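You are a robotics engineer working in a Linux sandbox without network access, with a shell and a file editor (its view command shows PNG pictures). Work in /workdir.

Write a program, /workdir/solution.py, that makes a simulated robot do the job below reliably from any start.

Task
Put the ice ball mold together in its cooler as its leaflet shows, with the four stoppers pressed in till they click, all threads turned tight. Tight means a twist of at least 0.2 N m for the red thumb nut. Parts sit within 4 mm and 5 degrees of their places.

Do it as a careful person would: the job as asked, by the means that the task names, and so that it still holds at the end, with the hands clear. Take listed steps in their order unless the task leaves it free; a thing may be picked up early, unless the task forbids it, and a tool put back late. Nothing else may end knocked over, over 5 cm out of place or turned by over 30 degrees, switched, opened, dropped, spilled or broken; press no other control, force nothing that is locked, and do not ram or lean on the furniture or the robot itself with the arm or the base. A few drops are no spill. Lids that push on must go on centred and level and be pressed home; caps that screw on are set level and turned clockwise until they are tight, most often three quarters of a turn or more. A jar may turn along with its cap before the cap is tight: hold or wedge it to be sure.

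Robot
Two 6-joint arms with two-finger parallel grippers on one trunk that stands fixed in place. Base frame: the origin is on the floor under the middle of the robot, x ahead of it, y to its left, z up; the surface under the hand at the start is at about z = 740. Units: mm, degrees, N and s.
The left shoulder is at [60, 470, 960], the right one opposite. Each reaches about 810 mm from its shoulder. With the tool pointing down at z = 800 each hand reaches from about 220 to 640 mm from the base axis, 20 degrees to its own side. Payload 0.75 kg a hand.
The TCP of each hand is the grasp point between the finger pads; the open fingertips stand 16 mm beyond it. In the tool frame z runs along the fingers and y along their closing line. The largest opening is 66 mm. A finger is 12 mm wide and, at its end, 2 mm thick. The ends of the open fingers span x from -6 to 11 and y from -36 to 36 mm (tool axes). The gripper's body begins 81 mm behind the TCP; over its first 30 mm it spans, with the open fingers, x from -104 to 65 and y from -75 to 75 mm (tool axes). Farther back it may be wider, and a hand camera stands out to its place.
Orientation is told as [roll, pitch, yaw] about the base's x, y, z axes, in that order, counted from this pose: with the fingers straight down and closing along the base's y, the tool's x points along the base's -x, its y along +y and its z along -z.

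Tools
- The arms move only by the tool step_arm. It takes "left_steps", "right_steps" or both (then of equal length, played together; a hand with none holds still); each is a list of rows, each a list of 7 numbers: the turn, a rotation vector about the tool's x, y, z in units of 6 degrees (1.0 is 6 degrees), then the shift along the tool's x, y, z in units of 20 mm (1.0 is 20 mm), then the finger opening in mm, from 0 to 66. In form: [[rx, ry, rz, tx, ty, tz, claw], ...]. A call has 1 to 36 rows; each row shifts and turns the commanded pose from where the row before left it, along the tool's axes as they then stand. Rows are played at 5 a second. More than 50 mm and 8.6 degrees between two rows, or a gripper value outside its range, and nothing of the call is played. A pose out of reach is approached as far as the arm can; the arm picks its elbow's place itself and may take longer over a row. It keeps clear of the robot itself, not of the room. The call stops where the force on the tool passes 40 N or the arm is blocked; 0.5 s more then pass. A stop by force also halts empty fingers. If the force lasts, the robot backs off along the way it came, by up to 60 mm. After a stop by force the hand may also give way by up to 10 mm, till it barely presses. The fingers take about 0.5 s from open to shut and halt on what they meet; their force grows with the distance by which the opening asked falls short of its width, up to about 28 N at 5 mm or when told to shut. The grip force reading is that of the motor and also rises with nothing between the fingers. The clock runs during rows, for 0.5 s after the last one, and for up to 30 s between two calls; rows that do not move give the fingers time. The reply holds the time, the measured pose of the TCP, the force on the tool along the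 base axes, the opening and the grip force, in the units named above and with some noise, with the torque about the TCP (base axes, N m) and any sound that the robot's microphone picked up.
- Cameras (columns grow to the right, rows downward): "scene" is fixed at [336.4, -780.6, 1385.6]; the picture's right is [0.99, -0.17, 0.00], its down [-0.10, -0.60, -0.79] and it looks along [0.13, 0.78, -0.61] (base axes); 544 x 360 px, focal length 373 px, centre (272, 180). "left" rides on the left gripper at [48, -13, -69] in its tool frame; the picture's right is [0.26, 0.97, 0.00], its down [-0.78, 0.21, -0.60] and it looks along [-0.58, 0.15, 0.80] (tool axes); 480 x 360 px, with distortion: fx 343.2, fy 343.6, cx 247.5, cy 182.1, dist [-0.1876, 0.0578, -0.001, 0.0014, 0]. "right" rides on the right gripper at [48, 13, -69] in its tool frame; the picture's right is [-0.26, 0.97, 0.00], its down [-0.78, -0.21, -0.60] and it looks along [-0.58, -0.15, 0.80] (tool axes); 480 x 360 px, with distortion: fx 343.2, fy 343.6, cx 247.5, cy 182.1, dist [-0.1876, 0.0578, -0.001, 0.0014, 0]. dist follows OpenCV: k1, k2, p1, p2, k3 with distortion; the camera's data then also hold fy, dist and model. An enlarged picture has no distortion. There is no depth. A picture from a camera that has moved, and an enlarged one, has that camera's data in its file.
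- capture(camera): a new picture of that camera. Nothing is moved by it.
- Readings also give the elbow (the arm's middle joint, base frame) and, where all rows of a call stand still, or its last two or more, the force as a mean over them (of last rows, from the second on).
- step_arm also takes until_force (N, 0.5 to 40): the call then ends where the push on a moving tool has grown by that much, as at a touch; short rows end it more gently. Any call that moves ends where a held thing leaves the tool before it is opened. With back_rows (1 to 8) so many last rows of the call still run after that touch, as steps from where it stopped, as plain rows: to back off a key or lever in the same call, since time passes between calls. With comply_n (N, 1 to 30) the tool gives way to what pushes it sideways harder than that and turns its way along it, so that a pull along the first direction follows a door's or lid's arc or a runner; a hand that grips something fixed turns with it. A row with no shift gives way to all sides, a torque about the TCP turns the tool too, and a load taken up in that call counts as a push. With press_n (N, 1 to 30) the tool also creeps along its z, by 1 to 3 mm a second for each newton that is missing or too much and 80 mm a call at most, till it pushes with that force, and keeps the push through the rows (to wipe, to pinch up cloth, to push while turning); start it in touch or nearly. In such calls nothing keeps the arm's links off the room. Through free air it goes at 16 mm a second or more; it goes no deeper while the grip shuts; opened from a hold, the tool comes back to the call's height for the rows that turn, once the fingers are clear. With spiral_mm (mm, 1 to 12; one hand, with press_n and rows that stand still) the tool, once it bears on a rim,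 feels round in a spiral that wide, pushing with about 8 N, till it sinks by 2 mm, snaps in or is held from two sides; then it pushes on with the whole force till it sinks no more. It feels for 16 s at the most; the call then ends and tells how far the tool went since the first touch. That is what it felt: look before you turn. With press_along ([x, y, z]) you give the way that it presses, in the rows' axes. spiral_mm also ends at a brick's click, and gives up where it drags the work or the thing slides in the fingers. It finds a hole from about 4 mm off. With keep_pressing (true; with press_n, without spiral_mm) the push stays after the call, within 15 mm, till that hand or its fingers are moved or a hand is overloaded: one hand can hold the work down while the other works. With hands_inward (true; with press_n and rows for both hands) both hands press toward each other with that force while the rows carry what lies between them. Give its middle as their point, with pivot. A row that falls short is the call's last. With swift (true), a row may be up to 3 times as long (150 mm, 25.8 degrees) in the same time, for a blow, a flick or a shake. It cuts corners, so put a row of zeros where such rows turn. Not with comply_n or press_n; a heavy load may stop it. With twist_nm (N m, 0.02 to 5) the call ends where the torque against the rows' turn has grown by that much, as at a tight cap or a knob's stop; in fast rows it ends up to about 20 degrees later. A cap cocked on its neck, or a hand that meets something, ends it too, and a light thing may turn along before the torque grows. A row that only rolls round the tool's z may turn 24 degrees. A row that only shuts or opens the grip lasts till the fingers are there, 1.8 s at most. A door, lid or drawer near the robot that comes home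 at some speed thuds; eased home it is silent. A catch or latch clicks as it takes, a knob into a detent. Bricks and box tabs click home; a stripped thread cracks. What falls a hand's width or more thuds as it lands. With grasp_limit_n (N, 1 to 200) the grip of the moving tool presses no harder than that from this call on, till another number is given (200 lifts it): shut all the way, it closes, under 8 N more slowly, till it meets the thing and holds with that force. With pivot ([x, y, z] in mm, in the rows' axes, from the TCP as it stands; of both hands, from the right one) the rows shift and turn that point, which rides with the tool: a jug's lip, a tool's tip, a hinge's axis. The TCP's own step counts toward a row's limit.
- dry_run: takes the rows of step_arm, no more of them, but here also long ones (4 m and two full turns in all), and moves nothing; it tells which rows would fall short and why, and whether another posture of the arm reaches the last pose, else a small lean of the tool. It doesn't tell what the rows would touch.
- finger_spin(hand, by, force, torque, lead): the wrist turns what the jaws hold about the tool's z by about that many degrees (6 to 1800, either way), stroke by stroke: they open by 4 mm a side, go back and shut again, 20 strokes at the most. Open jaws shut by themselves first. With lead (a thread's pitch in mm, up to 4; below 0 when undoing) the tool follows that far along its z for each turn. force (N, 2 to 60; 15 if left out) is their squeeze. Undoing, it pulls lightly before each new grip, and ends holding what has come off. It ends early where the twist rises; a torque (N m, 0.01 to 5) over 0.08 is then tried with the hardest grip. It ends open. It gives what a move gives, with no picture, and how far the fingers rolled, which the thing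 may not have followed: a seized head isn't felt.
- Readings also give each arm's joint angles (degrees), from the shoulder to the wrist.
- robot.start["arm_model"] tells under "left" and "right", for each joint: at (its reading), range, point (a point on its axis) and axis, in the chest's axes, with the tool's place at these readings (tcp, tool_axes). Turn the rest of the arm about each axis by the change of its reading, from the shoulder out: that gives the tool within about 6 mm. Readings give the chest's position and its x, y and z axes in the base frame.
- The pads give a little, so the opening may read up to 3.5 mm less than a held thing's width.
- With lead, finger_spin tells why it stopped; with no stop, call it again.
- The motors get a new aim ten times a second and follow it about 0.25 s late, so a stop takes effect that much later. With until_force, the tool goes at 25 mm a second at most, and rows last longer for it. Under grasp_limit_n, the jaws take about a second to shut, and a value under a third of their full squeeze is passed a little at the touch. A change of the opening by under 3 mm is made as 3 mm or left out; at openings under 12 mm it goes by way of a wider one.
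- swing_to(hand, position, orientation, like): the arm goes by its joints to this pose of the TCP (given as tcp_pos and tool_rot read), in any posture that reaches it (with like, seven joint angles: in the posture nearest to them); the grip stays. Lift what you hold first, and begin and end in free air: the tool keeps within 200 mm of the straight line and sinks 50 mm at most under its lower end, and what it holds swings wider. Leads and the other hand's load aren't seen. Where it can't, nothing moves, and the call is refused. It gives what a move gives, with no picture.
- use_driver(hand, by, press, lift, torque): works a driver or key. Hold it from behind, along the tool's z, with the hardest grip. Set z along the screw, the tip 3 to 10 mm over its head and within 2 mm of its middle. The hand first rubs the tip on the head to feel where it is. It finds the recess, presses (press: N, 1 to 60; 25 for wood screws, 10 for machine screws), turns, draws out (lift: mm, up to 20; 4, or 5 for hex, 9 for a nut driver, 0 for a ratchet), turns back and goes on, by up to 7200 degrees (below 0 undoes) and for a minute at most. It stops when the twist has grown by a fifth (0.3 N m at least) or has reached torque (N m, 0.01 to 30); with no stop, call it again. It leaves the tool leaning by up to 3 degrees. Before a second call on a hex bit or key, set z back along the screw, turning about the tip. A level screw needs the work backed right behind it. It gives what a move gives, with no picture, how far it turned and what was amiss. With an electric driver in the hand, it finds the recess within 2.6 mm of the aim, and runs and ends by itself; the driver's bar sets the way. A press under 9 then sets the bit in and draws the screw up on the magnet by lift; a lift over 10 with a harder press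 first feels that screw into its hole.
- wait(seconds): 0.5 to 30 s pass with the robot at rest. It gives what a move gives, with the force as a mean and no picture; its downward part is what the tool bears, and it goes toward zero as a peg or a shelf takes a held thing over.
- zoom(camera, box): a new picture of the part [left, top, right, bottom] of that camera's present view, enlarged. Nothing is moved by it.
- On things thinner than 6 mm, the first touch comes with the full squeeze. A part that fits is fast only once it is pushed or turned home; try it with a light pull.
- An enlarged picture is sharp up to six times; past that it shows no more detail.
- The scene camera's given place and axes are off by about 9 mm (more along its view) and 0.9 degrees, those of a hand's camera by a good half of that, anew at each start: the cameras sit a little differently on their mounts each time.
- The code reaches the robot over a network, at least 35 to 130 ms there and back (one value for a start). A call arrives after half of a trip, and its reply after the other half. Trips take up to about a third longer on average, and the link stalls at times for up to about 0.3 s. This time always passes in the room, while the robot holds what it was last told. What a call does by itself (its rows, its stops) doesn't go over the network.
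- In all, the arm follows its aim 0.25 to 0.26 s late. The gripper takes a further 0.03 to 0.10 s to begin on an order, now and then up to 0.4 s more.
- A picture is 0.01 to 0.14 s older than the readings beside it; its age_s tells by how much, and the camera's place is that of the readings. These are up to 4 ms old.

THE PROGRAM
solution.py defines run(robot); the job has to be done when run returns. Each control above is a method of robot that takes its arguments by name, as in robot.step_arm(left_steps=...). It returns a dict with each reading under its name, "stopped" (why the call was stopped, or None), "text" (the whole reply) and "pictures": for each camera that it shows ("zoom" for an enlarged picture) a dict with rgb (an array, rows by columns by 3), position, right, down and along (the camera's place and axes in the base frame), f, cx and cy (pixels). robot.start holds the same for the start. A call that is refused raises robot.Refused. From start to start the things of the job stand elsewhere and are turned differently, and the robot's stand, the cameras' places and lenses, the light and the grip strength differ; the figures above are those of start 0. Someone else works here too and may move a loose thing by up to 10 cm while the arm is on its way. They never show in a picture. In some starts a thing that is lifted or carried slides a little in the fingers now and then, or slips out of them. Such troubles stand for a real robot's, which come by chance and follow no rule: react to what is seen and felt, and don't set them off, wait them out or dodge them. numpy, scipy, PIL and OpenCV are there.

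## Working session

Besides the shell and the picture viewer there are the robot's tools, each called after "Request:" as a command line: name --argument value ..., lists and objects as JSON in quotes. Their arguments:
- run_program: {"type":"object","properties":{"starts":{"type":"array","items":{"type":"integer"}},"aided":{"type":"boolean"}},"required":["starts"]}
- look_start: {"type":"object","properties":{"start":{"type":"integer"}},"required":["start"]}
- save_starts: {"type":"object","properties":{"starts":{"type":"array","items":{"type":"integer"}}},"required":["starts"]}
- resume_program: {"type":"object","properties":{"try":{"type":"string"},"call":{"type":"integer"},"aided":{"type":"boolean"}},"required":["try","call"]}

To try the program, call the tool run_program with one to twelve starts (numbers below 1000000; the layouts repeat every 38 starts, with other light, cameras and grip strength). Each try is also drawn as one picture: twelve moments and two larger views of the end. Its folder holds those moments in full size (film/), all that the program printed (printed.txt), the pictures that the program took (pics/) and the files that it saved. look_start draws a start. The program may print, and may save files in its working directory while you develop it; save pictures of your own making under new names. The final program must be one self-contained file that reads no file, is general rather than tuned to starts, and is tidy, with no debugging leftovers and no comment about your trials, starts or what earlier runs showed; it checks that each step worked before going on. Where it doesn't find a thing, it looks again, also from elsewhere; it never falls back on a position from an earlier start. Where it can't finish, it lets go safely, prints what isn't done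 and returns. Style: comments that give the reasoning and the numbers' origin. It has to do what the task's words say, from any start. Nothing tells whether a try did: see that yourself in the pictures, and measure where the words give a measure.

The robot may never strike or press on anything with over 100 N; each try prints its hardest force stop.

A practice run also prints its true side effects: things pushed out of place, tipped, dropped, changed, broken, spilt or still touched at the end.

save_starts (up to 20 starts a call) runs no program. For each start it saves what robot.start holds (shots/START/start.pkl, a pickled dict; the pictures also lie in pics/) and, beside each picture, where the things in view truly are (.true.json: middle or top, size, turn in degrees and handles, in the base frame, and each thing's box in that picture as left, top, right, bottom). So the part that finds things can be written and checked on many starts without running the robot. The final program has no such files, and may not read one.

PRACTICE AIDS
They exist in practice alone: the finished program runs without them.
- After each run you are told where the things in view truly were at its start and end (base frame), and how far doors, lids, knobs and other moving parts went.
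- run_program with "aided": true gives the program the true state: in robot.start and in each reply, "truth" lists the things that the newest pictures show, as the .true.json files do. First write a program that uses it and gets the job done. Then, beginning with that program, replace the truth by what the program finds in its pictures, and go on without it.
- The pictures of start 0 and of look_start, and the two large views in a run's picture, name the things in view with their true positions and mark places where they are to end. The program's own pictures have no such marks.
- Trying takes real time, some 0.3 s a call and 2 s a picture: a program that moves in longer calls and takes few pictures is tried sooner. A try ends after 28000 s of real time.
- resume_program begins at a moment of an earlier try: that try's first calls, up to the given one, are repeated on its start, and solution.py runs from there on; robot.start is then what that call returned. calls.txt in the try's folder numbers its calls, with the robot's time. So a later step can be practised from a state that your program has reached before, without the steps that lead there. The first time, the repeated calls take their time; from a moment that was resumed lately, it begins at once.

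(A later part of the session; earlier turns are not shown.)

```bash
cd /workdir/dev && cat src/60_arm.py src/70_survey.py
```

```text
# ----------------------------------------------------------------------------
# Moving. Poses are true ones; the world's model turns them into joint readings.
# ----------------------------------------------------------------------------

# The soft joints sag by so many degrees for each N m of weight, and friction holds them until
# the aim leads by a dead band that grows with the weight.
SAG = np.array([0, 0.16, 0.12, 0.3, 0.3, 0])
DEAD_BAND = np.array([0.22, 0.2, 0.15, 0.1, 0.12, 0.2])
DEAD_BAND_PER_NM = 0.08

# From the shoulder to the wrist, with the elbow still bent by about 20 degrees.
LONGEST_REACH = 597.0


class Setback(Exception):
    """A step went wrong in a way that a new look and another attempt may mend."""


class DeadEnd(Setback):
    """A setback that another attempt won't mend."""


def read_joints(reply, hand):
    """Joint angles finer than their 0.1 degree readings, by weighing in the TCP's reading."""
    s = -SIDE[hand]
    q = np.delete(reply[hand + "_joint angles"], 2) * (s, 1, 1, s, 1, s)
    turn = Rotation.from_euler("xyz", reply[hand + "_tool_rot"], degrees=True).as_rotvec() / RAD
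    T, J = forward(hand, q)
    miss = difference(pose(reply[hand + "_tcp_pos"], turn) @ FINGERS_DOWN, T)
    weighted = J.T / np.repeat([0.1, 0.05], 3) ** 2
    return q + np.linalg.solve(weighted @ J + np.eye(6) / 0.03 ** 2, weighted @ miss)


def between(A, B, stride):
    """Poses on the straight way from A (left out) to B, at most `stride` mm or 6 degrees apart."""
    step = difference(B, A)
    count = int(max(norm(step[:3]) / stride, norm(step[3:]) / 6)) + 1
    return [nudged(A, step * (k + 1) / count) for k in range(count)]


class Arm:
    """One arm with its gripper and camera."""

    def __init__(self, robot, world, hand):
        self.robot, self.world, self.hand = robot, world, hand
        self.lens = {key: robot.start["pictures"][hand][key] for key in ("f", "cx", "cy", "dist")}
        self.opening, self.bias, self.heard = WIDE_OPEN, np.zeros(6), []
        self.other = self.load = self.load_grip = None
        self._read(robot.start)
        self._guess_aim()

    @property
    def pose(self):
        return self.world.tool(self.hand)

    @property
    def joints(self):
        return self.world.joints[self.hand]

    @property
    def gap(self):
        return self.world.gap[self.hand]

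    @property
    def twist(self):
        """The N m that act against a clockwise turn of the hand."""
        return -forward(self.hand, self.joints)[0][:3, 2] @ self.reply[self.hand + "_ft_torque"]

    # -- talking to the robot

    def _read(self, reply):
        self.reply = reply
        if reply.get("heard"):
            self.heard.append(reply["heard"])
        for hand in SIDE:
            self.world.note(hand, read_joints(reply, hand))
            self.world.gap[hand] = reply[hand + "_finger_gap"]

    def _aim_for(self, q, motion=0.0, push=0.0):
        """The pose to command so that the joints, moving that way, come to rest at q while the
        fingertips push down with so many newtons."""
        T, J = forward(self.hand, q)
        pushing = 1e-3 * push * (carried(FINGERTIP * T[:3, 2]) @ J)[2] / RAD
        torques = weight_torques(q, T, J) + pushing
        friction = (DEAD_BAND + DEAD_BAND_PER_NM * abs(torques)) * np.tanh((motion - SAG * pushing) / 0.1)
        return forward(self.hand, q - SAG * torques + friction + self.bias)[0]

    def _guess_aim(self):
        """Rows count from the commanded pose, which isn't told after the robot has changed it."""
        self.aim, self.aim_known = self._aim_for(self.joints), False

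    def _fix_aim(self, q):
        """Only swing_to sets the commanded pose outright. For use in free air."""
        self.bias = np.zeros(6)
        aim = self._aim_for(q)
        turn = Rotation.from_matrix((aim @ inv(FINGERS_DOWN))[:3, :3]).as_euler("xyz", degrees=True)
        try:
            self._read(self.robot.swing_to(hand=self.hand, position=aim[:3, 3].tolist(),
                                           orientation=turn.tolist(),
                                           like=list(self.reply[self.hand + "_joint angles"])))
            self.aim, self.aim_known = aim, not self.reply["stopped"]
        except self.robot.Refused:
            pass

    def play(self, path, rest=0, push=0.0, **options):
        """Moves through a list of joint readings, then holds still for `rest` rows."""
        rows = []
        for k, (before, q) in enumerate(zip([self.joints] + path, path)):
            aim = self._aim_for(q, q - before, push * (k + 1) / len(path))
            step = difference(aim, self.aim)
            for T in [aim] if norm(step[:3]) < 48 and norm(step[3:]) < 8.4 else between(self.aim, aim, 40):
                row = inv(self.aim) @ T
                rows.append(np.r_[rotvec_of(row) / 6, row[:3, 3] / 20, self.opening].tolist())
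                self.aim = T
        self._send(rows + [[0, 0, 0, 0, 0, 0, self.opening]] * rest, **options)
        # The robot also shifts the commanded pose, without a word, when a strained grip opens.
        if path and rest and not push:
            miss = difference(forward(self.hand, self.joints - self.bias)[0], forward(self.hand, path[-1])[0])
            self.aim_known &= norm(miss[:3]) < 10 and norm(miss[3:]) < 1.4

    def _send(self, rows, **options):
        for first in range(0, len(rows), 36):
            self._read(self.robot.step_arm(**{self.hand + "_steps": rows[first:first + 36]}, **options))
            if self.reply["stopped"]:
                self._guess_aim()
                raise Setback(f"the {self.hand} arm stopped: {self.reply['stopped']}")

    def roll(self, angle):
        """Turns the last joint alone, by the 24 degrees to the row that it may."""
        count = int(np.ceil(abs(angle) / 24))
        self.aim = self.aim @ rot_z(angle)
        self._send([[0, 0, angle / count / 6, 0, 0, 0, self.opening]] * count)

    def grip(self, opening, force=200):
        self.opening = float(opening)
        self.play([], rest=3 if force == 200 else 6, grasp_limit_n=force)

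    def picture(self, at=None, width=None):
        """A picture without distortion, enlarged to about `width` mm round a point if given."""
        size = np.array([480.0, 360.0])
        low, part = np.zeros(2), 1.0
        if at is not None:
            point = apply(inv(self.world.camera_model(self.hand)[0]), at)
            ray = np.clip(point[:2] / max(point[2], 1), -1, 1)
            k1, k2 = self.lens["dist"][:2]
            pixel = (self.lens["f"] * ray * (1 + k1 * (ray @ ray) + k2 * (ray @ ray) ** 2)
                     + (self.lens["cx"], self.lens["cy"]))
            part = np.clip(self.lens["f"] * width / norm(point) / size[1], 1 / 6, 1)
            low = np.clip(pixel - part * size / 2, 0, (1 - part) * size)
        reply = self.robot.zoom(camera=self.hand, box=np.r_[low, low + part * size].round(1).tolist())
        return reply["pictures"]["zoom"]

    def look(self, at=None, width=None):
        glance = Glance(self.world, self.hand, self.picture(at, width))
        glance.track_all()
        return glance

    # -- what the arm can do

    def stretch(self, T):
        """The distance from the shoulder to the wrist at a tool pose."""
        return norm(wrist_of(self.hand, T) - self.world.errors[self.hand][0, :3])

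    def strain(self, T):
        """A cost that is small well inside the joints' ranges, and infinite outside."""
        stretch = self.stretch(T)
        if stretch > LONGEST_REACH:
            return np.inf
        q = inverse(self.hand, T) - self.world.errors[self.hand][1]
        # With the wrist nearly straight, its two roll joints would whirl.
        if (q < JOINT_LOW + 3).any() or (q > JOINT_HIGH - 3).any() or q[4] < 15 or abs(q[3]) > 85:
            return np.inf
        return (max(stretch - 560, 0) ** 2 / 25 ** 2 + (q[3] / 45) ** 2
                + max(35 - q[4], 0) ** 2 / 12 ** 2 + max(abs(q[5]) - 150, 0) ** 2 / 15 ** 2)

    def pulled_in(self, T):
        """The pose, drawn level toward the shoulder as far as it takes to reach it."""
        inward = pose(-3 * unit(wrist_of(self.hand, T) * (1, 1, 0)))
        for _ in range(100):
            if self.stretch(T) <= LONGEST_REACH:
                break
            T = inward @ T
        return T

    def skin(self, T, gaps, loaded):
        """Points on the hand, and on its load, at a tool pose and with any of some gaps."""
        skins = [finger_skin(round(max(gaps)), side, round(min(gaps))) for side in (1, -1)] + list(HAND_BODY)
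        if loaded and self.load:
            skins.append(apply(self.load.pose, self.load.shape.point[::7]))
        return apply(T, np.vstack(skins))

    def room(self, T):
        """The clearance of the hand and its load at a tool pose, up to 20 mm."""
        points = self.skin(T, [self.gap] if self.load else [self.gap, self.opening], True)
        return min(self.world.room(points, (self.load,)), self.world.room_from_hand(points, self.other.hand))

    # -- going places

    def glide(self, T, stride=8.0, rest=1, push=0.0):
        """Goes straight to a pose, `stride` mm to the row."""
        self.play([self.world.joints_for(self.hand, U) for U in between(self.pose, T, stride)], rest, push)

    def learn(self, T):
        """Takes what is missing to this pose for lasting: all of a large miss, less of a small one."""
        miss = self.world.joints_for(self.hand, T) - self.joints
        self.bias = np.clip(self.bias + 0.8 * miss - 0.45 * np.clip(miss, -0.3, 0.3), -4, 4)

    def settle(self, T, within=0.6, point=(0, 0, FINGERTIP), tries=8):
        """Corrects until a point of the tool is that near its place sideways.

        Each move scatters by about half a millimetre, so the last tenths take a few tries.
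        """
        bias = self.bias
        for k in range(tries + 1):
            miss = apply(self.pose, point) - apply(T, point)
            miss = max(norm(miss[:2]), abs(miss[2]) / 2.5, norm(difference(self.pose, T)[3:]))
            if miss < within * (1 + k / tries):
                return
            if k < tries:
                self.learn(T)
                self.glide(T, rest=0)
        # Something is in the way, and what was learnt against it would make the arm jump later.
        self.bias = bias
        say('   unsettled', miss)
        if miss > 3 + within:
            raise Setback(f"the {self.hand} hand doesn't get to its place")

    def _way(self, start, goal, height):
        """Joint readings that lead up to a height, across by the joints, and down to the goal."""
        up, down = ([self.world.joints_for(self.hand, self.pulled_in(U))
                     for U in [T] + between(T, raised(T, max(height - T[2, 3], 0)), 18)]
                    for T in (start, goal))
        swing = down[-1] - up[-1]
        speeds = np.abs([forward(self.hand, q)[1] @ swing for q in (up[-1], down[-1])]).max(axis=0)
        count = int(max(norm(speeds[:3]) / 26, norm(speeds[3:]) / 7)) + 1
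        return up[1:] + [up[-1] + swing * k / count for k in range(1, count)] + down[::-1]

    def _best_way(self, goal):
        """The lowest way that is clear, so that nothing could fall far, and the room that it has to spare."""
        start = self.pose
        ends = [(start[:3, 3], self.room(start)), (goal[:3, 3], max(self.room(goal), 2))]
        best = (-np.inf, None)
        for rise in (0, 15, 30, 50, 75, 100, 130, 165, 200, 250):
            path = self._way(start, goal, min(start[2, 3], goal[2, 3]) + rise)
            spare = np.inf
            for q in path:
                T = self.world.tool_model(self.hand, q)[0]
                needed = min([14] + [room - 1 + 0.1 * norm(T[:2, 3] - end[:2]) for end, room in ends])
                spare = min(spare, self.room(T) - needed)
                if spare < best[0]:
                    break
            best = max(best, (spare, path), key=lambda one: one[0])
            if spare >= 0:
                break
        return best

    def travel(self, goal, ask_for_room=True):
        """Goes to a pose round all that is in the way. If need be, the other hand withdraws first."""
        spare, path = self._best_way(goal)
        if spare < -3 and ask_for_room and not self.other.load:
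            self.other.park()
            spare, path = self._best_way(goal)
        if spare < -9:
            raise Setback(f"the {self.hand} arm finds no clear way")
        for k, q in enumerate([] if self.aim_known else path):
            if self.room(self.world.tool_model(self.hand, q)[0]) > 12:
                self.play(path[:k + 1])
                self._fix_aim(q)
                path = path[k:]
                break
        self.play(path, rest=2)
        if not self.aim_known and min(self.room(self.pose), self.room(goal)) > 8:
            self._fix_aim(path[-1])

    def park(self):
        """Waits out of the other arm's way, high over its own end of the table."""
        T = tool_pose((330, 480 * SIDE[self.hand], TABLE + 280), 0)
        if norm(self.pose[:3, 3] - T[:3, 3]) > 60:
            self.travel(T, ask_for_room=False)

    def give_way(self, point):
        if norm((self.pose[:3, 3] - point)[:2]) < 400:
            self.park()

    def viewpoints(self, target, distance, slant=20, roll=None):
        """Poses, best first, that show a point above the fingers, `slant` degrees from overhead."""
        roll = self.joints[5] if roll is None else roll
        ahead = self.world.mount(self.hand) @ rot_x(14)
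        options = []
        for lean, turn in product(range(-30, 51, 10), range(-160, 161, 20)):
            T = tool_pose((0, 0, 0), bearing(self.hand, target), lean, turn)
            T[:3, 3] = target - apply(T @ ahead, UP * distance)
            cost = (self.strain(T) + ((180 - lean_of(T @ ahead) - slant) / 12) ** 2
                    + ((turn - roll) / 60) ** 2)
            options.append((cost, T))
        for cost, T in sorted(options, key=lambda one: one[0]):
            if cost < np.inf and self.room(T) > 18:
                yield T

    def view(self, target, distance, slant=20, roll=None):
        """Brings the camera to bear on a point; tells whether it could."""
        T = next(self.viewpoints(np.asarray(target, float), distance, slant, roll), None)
        if T is not None:
            self.travel(T)
        return T is not None


# ----------------------------------------------------------------------------
# Finding things.
# ----------------------------------------------------------------------------

# Points of the table, with y counted toward the arm's own side, and the hand's roll for each.
# The rolls differ widely because that tells the joints' errors from the camera's.
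FIRST_VIEWS = (((480, 330), 0), ((480, 100), -70), ((420, 200), -150), ((560, 300), -60),
               ((500, -60), 0), ((440, 130), 80), ((480, 300), 150), ((560, 120), 40))
SEARCH_VIEWS = ((560, 350), (400, 350), (560, 150), (380, 120), (600, 520), (380, 540), (640, 0),
                (300, -20), (680, 300), (290, 300))

# The stoppers' wooden sockets, fixed on the small board: behind its middle, and to the left.
SOCKETS_AT = ((80, 111), (80, 69), (80, 27), (80, -15))


def attitudes(kind):
    """Turns, about 30 degrees apart, for the ways in which a thing may come to lie."""
    if kind.period:
        leans = [np.eye(4)] + [rot_z(way) @ rot_y(22) @ rot_z(-way) for way in range(0, 360, 60)]
        return [lean @ rot_z(yaw) for lean in leans for yaw in range(0, kind.period, 15)]
    return [rot_z(way) @ rot_y(tilt) for tilt in range(0, 181, 30)
            for way in np.linspace(0, 360, int(11.5 * np.sin(tilt * RAD)) + 1, endpoint=False)]


class Survey:
    """Looks over the table with the hands' cameras."""

    def __init__(self, world, arms):
        self.world, self.arms = world, arms

    def first_look(self):
        """Learns the arms' errors and where the parts are."""
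        world, shots = self.world, []
        for arm in sorted(self.arms, key=lambda one: -SIDE[one.hand] * one.pose[1, 3]):
            arm.park()
        for distance in (390, 440, 360):
            for arm in self.arms:
                for (x, y), roll in FIRST_VIEWS:
                    s = SIDE[arm.hand]
                    if arm.view((x, s * y, TABLE), distance, roll=s * roll):
                        shots.append((arm.hand, arm.picture(), dict(world.joints)))
                arm.park()
            joints = dict(world.joints)
            # One early mismatch can spoil all that follows; another order then mends that.
            agreed = any(self._digest(shots[k:] + shots[:k]) > 0.85 for k in (1, 9, 4, 12))
            for hand, q in joints.items():
                world.note(hand, q)
            if agreed:
                return
            world.forget()
        raise Setback("the kit isn't to be made out")

    def _digest(self, shots):
        """Builds the world anew from pictures; returns how well they agree with it (0 to 1)."""
        world, glances, outcomes = self.world, [], {hand: [] for hand in SIDE}
        world.forget()
        for hand in SIDE:
            world.find_fingers(hand, [picture for which, picture, _ in shots if which == hand])
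        for hand, picture, joints in shots:
            world.joints = dict(joints)
            glances.append(Glance(world, hand, picture))
        # Parts that have twins come second, once the arms are known well enough to tell them apart.
        for kinds in (LARGE_PARTS, MOLD_HALVES):
            for glance in glances:
                glance.recall()
                outcomes[glance.hand] += [glance.track(thing) for thing in world.all(*kinds)
                                          if thing.pose is not None]
                glance.search(*kinds)
        for thing in world.all(PAN, CARRIER):
            self._tell_way_round(thing, glances)
        if sum(thing.lost for thing in world.all(*LARGE_PARTS, *MOLD_HALVES)) > 1:
            return 0.0
        self._furnish(glances)
        return min(found.count(True) / (found.count(True) + found.count(False) + 1)
                   for found in outcomes.values())

    def _tell_way_round(self, thing, glances):
        """Only a faint tab or thin rods tell a square part's x from its y, so all pictures vote."""
        if thing.lost:
            return
        poses, votes = (thing.pose, thing.pose @ rot_z(90)), np.zeros(2)
        for glance, k in product(glances, (0, 1)):
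            glance.recall()
            thing.pose = poses[k]
            votes[k] += max(glance.sight(thing)[0].merit(), 0)
        thing.pose = poses[votes.argmax()]

    def _furnish(self, glances):
        """Adds the boards under the parts and what stands about, and levels the frame by them."""
        world = self.world
        for glance in glances:
            glance.recall()
        for board, kinds in zip(world.all(*BOARDS), (MOLD_HALVES, LARGE_PARTS[1:])):
            parts = [thing for thing in world.all(*kinds) if not thing.lost]
            near = np.mean([thing.pose[:3, 3] for thing in parts], axis=0)
            near[0] += 40 * (board.kind is SMALL_BOARD)   # its third row lies behind these two
            world.put(board, likely_board(glances, board.kind, near), np.zeros(6))
        for socket, at in zip(world.all(SOCKET), SOCKETS_AT):
            world.put(socket, world.all(SMALL_BOARD)[0].pose @ rot_z(-90) @ pose((*at, BOARD)),
                      (2, 2, 0.7, 0.3, 0.3, 1))
        for thing in world.all(*PARTS):
            if not thing.lost:
                grounds = set(world.ground(apply(thing.pose, thing.shape.point)))
                if len(grounds) == 1 and abs(thing.pose[2, 3] - min(grounds)) < 4:
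                    T = pose((*thing.pose[:2, 3], min(grounds)), UP * heading(thing.pose[:, 0]))
                    world.assume(thing, T, (99, 99, 0.4, 0.3, 0.3, 99))
        outlines = np.vstack([apply(thing.pose, thing.shape.point) for thing in world.known()
                              if not thing.lost])
        (nearest, world.right_end, _), (world.rear, world.left_end, _) = outlines.min(0) - 15, outlines.max(0) + 15
        world.front = likely_front(glances, nearest + 25)

    def close_ups(self, kind, point):
        """Yields enlarged pictures of a point from two sides, by the nearer hand."""
        arm = min(self.arms, key=lambda one: norm(SHOULDER[one.hand] - point))
        arm.other.give_way(point)
        arm.opening, roll = WIDE_OPEN, np.clip(arm.joints[5], -70, 70)
        for roll in (roll, roll - np.copysign(110, roll)):
            if arm.view(point, 170 + 1.8 * kind.shape.reach, slant=25, roll=roll):
                yield arm.look(point, 40 + 3 * kind.shape.reach)

    def locate(self, thing, point):
        """Looks for a thing near a point, lying in any way; tells whether it is there."""
        world, kind = self.world, thing.kind
        glances = list(self.close_ups(kind, point))
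        if len(glances) == 2 and thing.lost:
            self._locate(thing, point, glances)
        return not thing.lost

    def _locate(self, thing, point, glances):
        world, kind, before = self.world, thing.kind, self.world.save()
        doubt, best = (15, 15, 12, 12, 12, 12), (0, before)
        for first, second in (glances, glances[::-1]):
            world.restore(before)
            first.recall()
            seed = min(first.strays(kind), key=lambda one: norm(one - point), default=point)
            coloured = 0 < norm(seed - point) < 20 + kind.radius
            within = 5 + kind.radius / 3 + 15 * (not coloured)
            guesses = [pose(seed if coloured else point) @ turn @ pose(-UP * np.mean(kind.levels))
                       for turn in attitudes(kind)]

            def merit(T):
                world.put(thing, T, doubt)
                return first.sight(thing, within)[0].merit()

            # One picture leaves the distance open, and confuses a pose with its mirror image.
            for T in sorted(guesses, key=merit)[-6:]:
                world.restore(before)
                world.put(thing, T, doubt)
                for glance in (first, second):
                    glance.recall()
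                    glance.accept(thing, glance.sight(thing, within if glance is first else np.inf))
                fits = []
                for glance in glances:
                    glance.recall()
                    fits.append(glance.sight(thing)[0])
                total = sum(max(fit.merit(), 0) for fit in fits)
                say('      try', world.where(thing)[:3, 3], round(lean_of(thing.pose)), round(total), [(round(f.share, 2), round(f.support, 2), round(f.fill, 2), round(f.surprise)) for f in fits]) if total > best[0] else None
                if (total > best[0] and sum(fit.share for fit in fits) > 0.7
                        and all(fit.convincing or fit.share < 0.2 for fit in fits)):
                    best = (total, world.save())
        world.restore(best[1])
        say('   locate', thing, point, 'not there' if thing.lost else (world.middle(thing), round(lean_of(thing.pose))))

    def scan(self, arm, kinds, tried):
        """Looks for lost things from where the arm is, then closely at each patch of their colour."""
        world, glance = self.world, arm.look()
        glance.search(*(kind for kind in kinds if kind not in SMALL_PARTS))
        for kind, point in [(kind, point) for kind in kinds if world.missing(kind, UP)
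                            for point in glance.strays(kind)[:KIT[kind] + 1]]:
            known = [world.middle(thing) for thing in world.all(kind) if not thing.lost]
            again = sum(other is kind and norm(place - point) < 15 for other, place in tried)
            if world.missing(kind, point) and again < 2 and all(norm(place - point) > 10 for place in known):
                tried.append((kind, point))
                self.locate(world.missing(kind, point), point)

    def find(self, kinds, near):
        """Looks from one place after another, beginning near a point, until none of these is lost."""
        views = [(arm, np.array([x, SIDE[arm.hand] * y, TABLE]), roll)
                 for roll in (0, 90) for arm in self.arms for x, y in SEARCH_VIEWS]
        arm, tried = min(self.arms, key=lambda one: norm(SHOULDER[one.hand] - near)), []
        for arm, point, roll in ([(arm, near, roll) for roll in (None, 70, -70)]
                                 + sorted(views, key=lambda view: norm(view[1] - near) + 2 * view[2])):
            if not any(self.world.missing(kind, near) for kind in kinds):
                return
            arm.other.give_way(point)
            arm.opening = WIDE_OPEN
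            if arm.view(point, 300 + max(kind.radius for kind in kinds if self.world.missing(kind, near)), roll=roll):
                self.scan(arm, kinds, tried)
```

```bash
cd /workdir/dev && cat src/80_plan.py src/87_fasten.py
```

```text
# ----------------------------------------------------------------------------
# Choosing a hand and a grip.
# ----------------------------------------------------------------------------

# The pads close on a point at `height` on the part's axis, `depth` behind the fingertips. The
# part is `width` thick there, and gives by up to `give` under the `force`, of which 200 means
# all there is. The hand may pitch about the closing line by up to `pitch`, and that line lies
# across the part's axis unless it is turned `endwise` by a right angle. A hand that comes
# `askew` by some angle turns a light part into line as it closes.
Grip = namedtuple("Grip", "height depth width opening pitch force give endwise askew", defaults=(200, 0, 0, 0))
GRIPS = {COOLER: Grip(40, 8, 12.6, 34, 45),     # by a wall
         PAN: Grip(19, 8, 11.2, 30, 40),        # by its tab
         CARRIER: Grip(26, 8, 13.2, 30, 35),    # by its post
         CUP: Grip(24, 4, 56, 63, 30, 12, 15),
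         DOME: Grip(38.5, 4, 16, 28, 35),       # by its neck
         PLATE: Grip(17.5, 7, 11.4, 24, 40),    # by its tab
         NUT: Grip(11, 5, 25.8, 36, 30),
         STOPPER: Grip(16.5, 4, 16, 24, 180, 200, 5),
         HOOD: Grip(112, 7, 31.4, 50, 35)}      # by its knob
# These serve only to lay a part down in a handier way.
SPARE_GRIPS = {CUP: [Grip(17, 4, 56, 65, 180, 12, 15)],
               DOME: [Grip(11, 4, 56, 65, 180, 12, 15)],
               NUT: [Grip(10.5, 4, 25.8, 36, 180)],
               STOPPER: [Grip(11.5, 3, 23, 32, 5, endwise=angle) for angle in (90, -90)]
               + [Grip(16, 3, 16, 26, 180, 200, 5, askew=angle) for angle in (22, -22)]}
COOLER_WALL = 78.7

# Where both hands reach into the cooler nearly upright, if the table comes that near.
WORKPLACE = np.array([345.0, 20.0])

# The arm takes the thing from the pose `start` to `goal`, with the tool at `hold` in its axes.
Plan = namedtuple("Plan", "cost arm thing grip hold start goal")


def hold_of(grip, pitch):
    """The tool's pose in a part's axes."""
    return (pose(UP * grip.height) @ rot_x(grip.endwise) @ rot_y(-pitch) @ FINGERS_DOWN
            @ pose((-PADS[0], 0, grip.depth - FINGERTIP)))


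def approach_of(grip, hold):
    """The same before the fingers close."""
    return hold @ pose(PADS) @ rot_z(grip.askew) @ pose(-PADS)


def backed(T, distance):
    return T @ pose((0, 0, -distance))


def crowding(room):
    """The cost of a clearance. As a last resort a fingertip may wedge in where 2 mm are lacking."""
    return 4 / min(room, 20) - 0.2 if room > 0.5 else 10 - 4 * room if room > -2 else np.inf


@lru_cache(maxsize=None)
def holds_of(kind, grip, pitch):
    """The holds with some pitch, each with the cost of how near the part itself comes to the hand."""
    fingers = np.vstack([finger_skin(grip.opening, side, grip.width) for side in (1, -1)])
    skin = np.vstack([fingers[fingers[:, 2] <= FINGERTIP - 25], *HAND_BODY])
    spins = range(0, kind.period, 15) if kind in (CARRIER, HOOD) else (0,)
    holds = [rot_z(spin) @ hold_of(grip, pitch) for spin in spins]
    return [(crowding(kind.shape.distance(apply(hold, skin)).min()), hold) for hold in holds]


def nearest_twin(kind, T, like):
    """Of the poses in which a kind looks as at T, the one that is turned most like another."""
    R = inv(T) @ like
    yaw = heading((R[0, 0] + R[1, 1], R[1, 0] - R[0, 1]))
    return T @ rot_z(yaw - wrap(yaw, kind.period) if kind.period else yaw)


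class Planner:
    """Weighs grips by the strain on the arm and by the room that they leave."""

    def __init__(self, world, arms):
        self.world, self.arms = world, arms

    def cheapest(self, arm, thing, grip, options, limit):
        """Takes (extra cost, tool poses, result) options; returns the best (cost, result)."""
        best = (limit, None)
        rated = [(extra + max(arm.strain(poses[0]), arm.strain(poses[-1])), poses, result)
                 for extra, poses, result in options if extra < limit]
        for cost, poses, result in sorted(rated, key=lambda one: one[0]):
            if cost >= best[0]:
                break
            for T in poses:
                skin = arm.skin(T, (grip.opening, grip.width - grip.give), False)
                room, lowest = self.world.room(skin, (thing,)), skin[skin[:, 2].argmin()]
                cost += np.inf if room < 0.5 and lowest[2] < self.world.ground(lowest) else crowding(room)
                if cost >= best[0]:
                    break
            else:
                best = (cost, result)
        return best

    @staticmethod
    def twins(kind, T, hold):
        """The poses that look like T and leave the hand above the part, each with a cost.

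        Pads that don't close level would first push the part into the table.
        """
        for twin in (T @ rot_z(yaw) for yaw in range(0, 360, kind.period or 15)):
            tool = twin @ hold
            if tool[2, 2] < -0.55:
                yield 30 * tool[2, 1] ** 2, tool, twin

    def best_pick(self, arm, thing, grip, hold, start, limit):
        options = [(cost, [T, backed(T, 12), backed(T, 35), raised(T, 22)], twin)
                   for cost, T, twin in self.twins(thing.kind, start, approach_of(grip, hold))]
        return self.cheapest(arm, thing, grip, options, limit)

    def best_put(self, arm, thing, grip, hold, goals, entry, limit):
        options = [(extra + cost, [T, raised(T, entry + 15)], twin) for extra, goal in goals
                   for cost, T, twin in self.twins(thing.kind, goal, hold)]
        return self.cheapest(arm, thing, grip, options, limit)

    def transfer(self, thing, grip, goals, entry, best=None):
        """A better Plan, if there is one, that takes a thing to a goal from `entry` mm above it.

        `goals` holds a list of (cost, pose) for each arm.
        """
        for arm in self.arms:
            def slant(pitch):
                leans = (0, 0) if grip.endwise else (lean_of(thing.pose), lean_of(goals[arm][0][1]))
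                return sum((abs(pitch) - lean) ** 2 for lean in leans) / 40 ** 2 + abs(grip.askew) / 7

            holds = [(slant(pitch) + cost, hold) for pitch in range(-grip.pitch, grip.pitch + 1, 5)
                     if goals[arm] and slant(pitch) < 6.5 for cost, hold in holds_of(thing.kind, grip, pitch)]
            for cost, hold in sorted(holds, key=lambda one: one[0]):
                limit = (best.cost if best else 40) - cost
                if limit <= 0:
                    break
                pick_cost, start = self.best_pick(arm, thing, grip, hold, thing.pose, limit)
                put_cost, goal = self.best_put(arm, thing, grip, hold, goals[arm] * (start is not None),
                                               entry, limit - pick_cost)
                if goal is not None:
                    best = Plan(cost + pick_cost + put_cost, arm, thing, grip, hold, start, goal)
        return best

    def to_seat(self, things, seat):
        """The best Plan that brings one of some things straight to a seat, or None."""
        best, goals = None, dict.fromkeys(self.arms, [(0, raised(seat.pose(), seat.stop / 2))])
        for thing in things:
            best = self.transfer(thing, GRIPS[seat.kind], goals, seat.entry, best)
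        return best

    def free_spots(self, arm, thing):
        """Up to four handy poses for standing a thing clear of the cooler's lane, well apart, with costs."""
        world, kind, cooler = self.world, thing.kind, self.world.all(COOLER)[0].pose[:3, 3]
        # Small parts get room to lie any way round, and to roll a little.
        outer = kind.radius + (16 if kind in SMALL_PARTS else 3)
        rings = [kind.body.outline(radius)[0][::3] for radius in np.arange(outer, 4, -12)]
        ignored, options, spots = [thing] + world.all(*BOARDS), [], []
        for yaw in (0, 90) if kind.period else (0,):
            half_x, half_y, _ = apply(rot_z(yaw), rings[0]).max(axis=0)
            for x, y in product(np.arange(world.front + max(half_x, 60), world.rear, 10),
                                np.arange(world.right_end, world.left_end - half_y + 30, 10)):
                point = np.array([x, y, TABLE])
                cost = ((norm((point - SHOULDER[arm.hand])[:2]) - 450) / 90) ** 2 + norm(point - cooler) / 300
                if cost < 5 and abs(y - cooler[1]) > COOLER.radius + half_y + 25:
                    options.append((cost, x, y, yaw))
        for cost, x, y, yaw in sorted(options):
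            if len(spots) > 3 and cost + 1.5 > spots[3][0]:
                break
            T = pose((x, y, world.ground((x, y, TABLE))), UP * yaw)
            rivals = [one for one in spots if norm(difference(one[1], T)) < 45]
            bar = min([one[0] for one in rivals], default=np.inf)
            area = apply(T, np.vstack(rings))
            if cost + 1.5 < bar and (world.ground(area) == T[2, 3]).all():
                room = world.room_from_things(area + UP * 6, ignored, world.room(area + UP * 20, ignored))
                if room > 3 and cost + 30 / room < bar:
                    spots = [one for one in spots if norm(difference(one[1], T)) >= 45]
                    spots = sorted(spots + [(cost + 30 / room, T)], key=lambda one: one[0])
        return spots[:4]

    def resting_poses(self, arm, thing, spots, rest):
        """Poses with costs. A part on its side has to lie so that it can be taken slantwise from its top."""
        (tilt, height), grip = rest, GRIPS[thing.kind]
        if not tilt:
            return spots
        poses = [(cost, raised(T, height) @ rot_z(way) @ rot_y(tilt) @ pose(-thing.shape.middle))
                 for cost, T in spots for way in range(0, 360, 30)]
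        poses = [(cost + 2 * min(self.best_pick(arm, thing, grip, hold_of(grip, pitch), T, 10)[0]
                                 for pitch in (-50, 50)), T) for cost, T in poses]
        return sorted(poses, key=lambda one: one[0])[:4]

    def to_free_spot(self, things):
        """The best Plan that lays one of some things down where it is easy to take, or None."""
        kind, best = things[0].kind, None
        for rest in kind.rests:
            for thing in things:
                goals = {arm: self.resting_poses(arm, thing, self.free_spots(arm, thing), rest)
                         for arm in self.arms}
                for grip in [GRIPS[kind]] + SPARE_GRIPS.get(kind, []):
                    best = self.transfer(thing, grip, goals, 10, best)
            if best or kind is STOPPER:
                return best
        return None

    def put_aside(self, arm):
        """The best pose in which to lay down what a hand holds, or None."""
        thing = arm.load
        spots = self.free_spots(arm, thing)
        goals = [goal for rest in thing.kind.rests for goal in self.resting_poses(arm, thing, spots, rest)]
        return self.best_put(arm, thing, arm.load_grip, inv(thing.pose), goals, 10, 60)[1]

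    def awkwardness(self, x, y):
        """A cost for working with the cooler's middle at a point, and the rods side by side along y."""
        def strain(arms, aside, height, leans):
            point = (x, y + aside, TABLE + height)
            return min(arm.strain(tool_pose(point, bearing(arm.hand, point), lean))
                       for arm in arms for lean in leans)

        # The right hand carries the hood above the rods, and the left one brings the nuts.
        # To turn a nut, one of them has to stand upright over it.
        right, left = self.arms
        cost = strain([right], 0, 265, (15, 32))
        for aside in (ROD_AT[0], -ROD_AT[0]):
            cost += strain([left], aside, 170, (0, 25)) + strain(self.arms, aside, 165, (0,))
        too_near_the_edge = max(self.world.front + COOLER.radius + 10 - x, 0)
        return cost + (too_near_the_edge / 12) ** 2 + (norm(WORKPLACE - (x, y)) / 100) ** 2

    def way_between(self, things):
        """The cost of the best place that the cooler can slide to between some things, and the way there."""
        cooler = self.world.all(COOLER)[0]
        points = np.vstack([apply(thing.pose, thing.shape.point[::3]) for thing in things])
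        (x0, y0, z), half = cooler.pose[:3, 3], COOLER.radius
        left, spans, best = points[:, 1] > y0, [], (np.inf, 0, y0)
        for x in np.arange(x0, min(self.world.front + half - 25, x0 - 1), -5):
            abreast = abs(points[:, 0] - x) < half + 10
            low = points[abreast & ~left, 1].max(initial=-300) + half
            high = points[abreast & left, 1].min(initial=300) - half
            margin = min(12, (high - low) / 2)
            if margin < 3:
                break
            spans.append((x, low + margin, high - margin))
            for y in np.linspace(*spans[-1][1:], int((high - low - 2 * margin) / 10) + 1):
                best = min(best, (self.awkwardness(x, y), len(spans), y))
        cost, count, y = best
        square = nearest_twin(COOLER, np.eye(4), cooler.pose)
        return cost, [pose((x, np.clip(y, low, high), z)) @ square for x, low, high in spans[:count]]

    def lane(self):
        """The way for the cooler, and the parts that are worth clearing out of it first."""
        world = self.world
        parts = [thing for thing in world.known() if thing.kind in PARTS[1:]]
        cost, way = self.way_between(world.all(*BOARDS) + parts)
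        free_cost, free_way = self.way_between(world.all(*BOARDS))
        obstacles = [thing for thing in parts if any(
            COOLER.body.radius_of(apply(inv(T) @ thing.pose, thing.shape.point[::3])).min() < COOLER.radius + 4
            for T in free_way)]
        return way, obstacles if cost > free_cost + 3 else []

    def slide(self, way):
        """The best Plan that takes the cooler by a wall and along that way, or None."""
        cooler, best = self.world.all(COOLER)[0], None
        options = []
        for wall, aside, flip, pitch in product(range(0, 360, 90), (0, -40, 40), (0, 180), range(-45, 46, 5)):
            hold = rot_z(wall) @ pose((aside, COOLER_WALL, 0)) @ rot_z(flip) @ hold_of(GRIPS[COOLER], pitch)
            T = cooler.pose @ hold
            # A pull that misses the middle would twist the wall in the fingers.
            lever = T[1, 3] - cooler.pose[1, 3]
            options.append(((pitch / 30) ** 2 + (lever / 45) ** 2,
                            [T, backed(T, 35)] + [U @ hold for U in way[4::8] + way[-1:]], hold))
        for arm in self.arms:
            cost, hold = self.cheapest(arm, cooler, GRIPS[COOLER], options, best.cost if best else 40)
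            if hold is not None:
                best = Plan(cost, arm, cooler, GRIPS[COOLER], hold, cooler.pose, way[-1])
        return best


# ----------------------------------------------------------------------------
# Turning the nuts and pressing the stoppers.
# ----------------------------------------------------------------------------

# A nut sinks by 1 mm a turn. The wrist's own friction reads about 0.05 N m, so a reading of
# 0.3 leaves a margin over the 0.2 N m that the task calls tight.
THREAD_PITCH, TIGHT_READING = 1.0, 0.3

# The middle of the shut fingers' ends, in tool axes.
TIP = np.array([3.85, 0.0, FINGERTIP])


class Fastener:
    """Works on parts that are in their seats, with a hand that stands upright over them."""

    def __init__(self, world, arms, handler):
        self.world, self.arms, self.handler = world, arms, handler

    @staticmethod
    def over(arm, thing, height, roll, point, lean=0):
        """The tool pose that puts a point of the tool at a height on a part's axis."""
        place = thing.pose[:3, 3] + UP * height
        return tool_pose(place, bearing(arm.hand, place), lean, roll) @ pose(-np.asarray(point))

    def approach(self, seat, opening, height, rolls, point, leans=(0,)):
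        """Brings the arm that reaches best over a seat; returns it and its pose for any roll."""
        thing = seat.thing

        def cost(option):
            arm, lean = option
            return (lean / 5) ** 2 + max(arm.strain(raised(self.over(arm, thing, height, roll, point, lean), up))
                                         for roll in rolls for up in (0, 15))

        arm, lean = best = min(product(self.arms, leans), key=cost)
        if cost(best) == np.inf:
            raise Setback(f"no hand can stand upright over the {thing}")

        def place(roll=rolls[0]):
            return self.over(arm, thing, height, roll, point, lean)

        self.handler.watch(arm.other)
        arm.opening = float(opening)
        arm.travel(arm.pulled_in(raised(place(), 25)))
        self.height_of(arm, seat)
        arm.settle(arm.pulled_in(raised(place(), 25)), 3.0)
        return arm, place

    def height_of(self, arm, seat):
        """Measures how far a part still stands above its place."""
        thing = seat.thing
        self.world.jostle()
        self.world.shake([thing], (0.3, 0.3, 1, 0.3, 0.3, 1))
        if not self.handler.compare(arm, thing, seat.pose()[:3, 3]):
            self.handler.confirm(arm, thing, self.world.middle(thing), 120)
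        say('   height', thing, seat.miss(thing))
        return seat.miss(thing)[1]

    def run_down(self, seat):
        """Spins a nut down its rod in a light grip, to just short of the plate.

        A nut that bore on the plate before the other one is down would tip it. The last joint's
        axis runs near the edge of the pads, where a round thing gets squeezed out. So the nut
        is taken deep, where they are wider, and 1 mm off the axis, which the carrier's play allows.
        """
        opening = GRIPS[NUT].opening
        arm, place = self.approach(seat, opening, 19.5, (-150, 150), (1, 0, 0))
        heights = [seat.miss(seat.thing)[1]]
        arm.glide(raised(place(), -heights[-1]), 5)
        while heights[-1] > 0.6 and not (len(heights) > 3 and heights[-4] - heights[-1] < 0.6):
            angle = min(300, 360 * (heights[-1] - 0.2) / THREAD_PITCH)
            arm.settle(raised(place(), -heights[-1]), 0.7)
            arm.grip(0, 8)
            arm.roll(angle)
            arm.grip(opening)
            arm.roll(-angle)
            heights.append(self.height_of(arm, seat))
        self.handler.back_off(arm)
        if heights[-1] > 2:
            raise Setback("the thumb nut doesn't run down its rod")

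    def wrench(self, seat):
        """One stroke on a nut in the hardest grip; tells whether it was tight from the start.

        On a tight nut the pads slip from flute to flute at about 0.5 N m, which the thread
        bears. A nut that only sticks for a moment doesn't keep the twist up for long.
        """
        rolls, twists = range(-60, 45, 8), []
        arm, place = self.approach(seat, GRIPS[NUT].opening, 19, (rolls[0], rolls[-1]), (2.5, 0, 0))
        arm.glide(place(), 5)
        arm.settle(place(), 0.5)
        arm.grip(0)
        tight = False
        for roll in rolls[1:]:
            arm.glide(place(roll), rest=0, push=2)
            twists.append(arm.twist)
            tight = len(twists) >= 6 and np.median(twists[-6:]) > 0.18 and max(twists[-6:]) > TIGHT_READING
            if tight:
                break
        say('   wrench', np.array(twists))
        arm.grip(GRIPS[NUT].opening)
        self.handler.back_off(arm)
        return tight and len(twists) == 6

    def tighten(self, seats):
        """Takes the nuts in turn until each holds, since one gets slack as the other draws down."""
        holding = 0
        for seat in seats * 10:
            holding = holding + 1 if self.wrench(seat) else 0
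            if holding == len(seats):
                return
        raise Setback("the thumb nuts don't get tight")

    def press(self, seat):
        """Pushes a part home with the shut fingertips, harder and harder until it clicks.

        The hood goes home without a click, so it gets the whole push.
        """
        arm, place = self.approach(seat, 0, seat.kind.shape.height, (0,), TIP, leans=range(0, 21, 5))
        arm.glide(raised(place(), 6), 5)
        arm.settle(raised(place(), 6), 0.8)
        arm.heard.clear()
        # A push fit takes up to 25 N, and about three quarters of the push arrive.
        with suppress(Setback):
            for push in range(6, 55, 6):
                arm.glide(place(), 3, push=push)
                say('   press', push, difference(arm.pose, place())[:3], arm.reply[arm.hand + '_ft_force'])
                if arm.heard or arm.reply[arm.hand + "_ft_force"][2] > 31:
                    break
        self.handler.back_off(arm)
        arm.grip(WIDE_OPEN)
        # A loose stopper stands 1.3 mm higher than one that is home, and a loose hood 3 mm.
        if self.height_of(arm, seat) > (1.0 if arm.heard or seat.kind is HOOD else 0.55):
            raise Setback(f"the {seat.kind} doesn't go home")
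```

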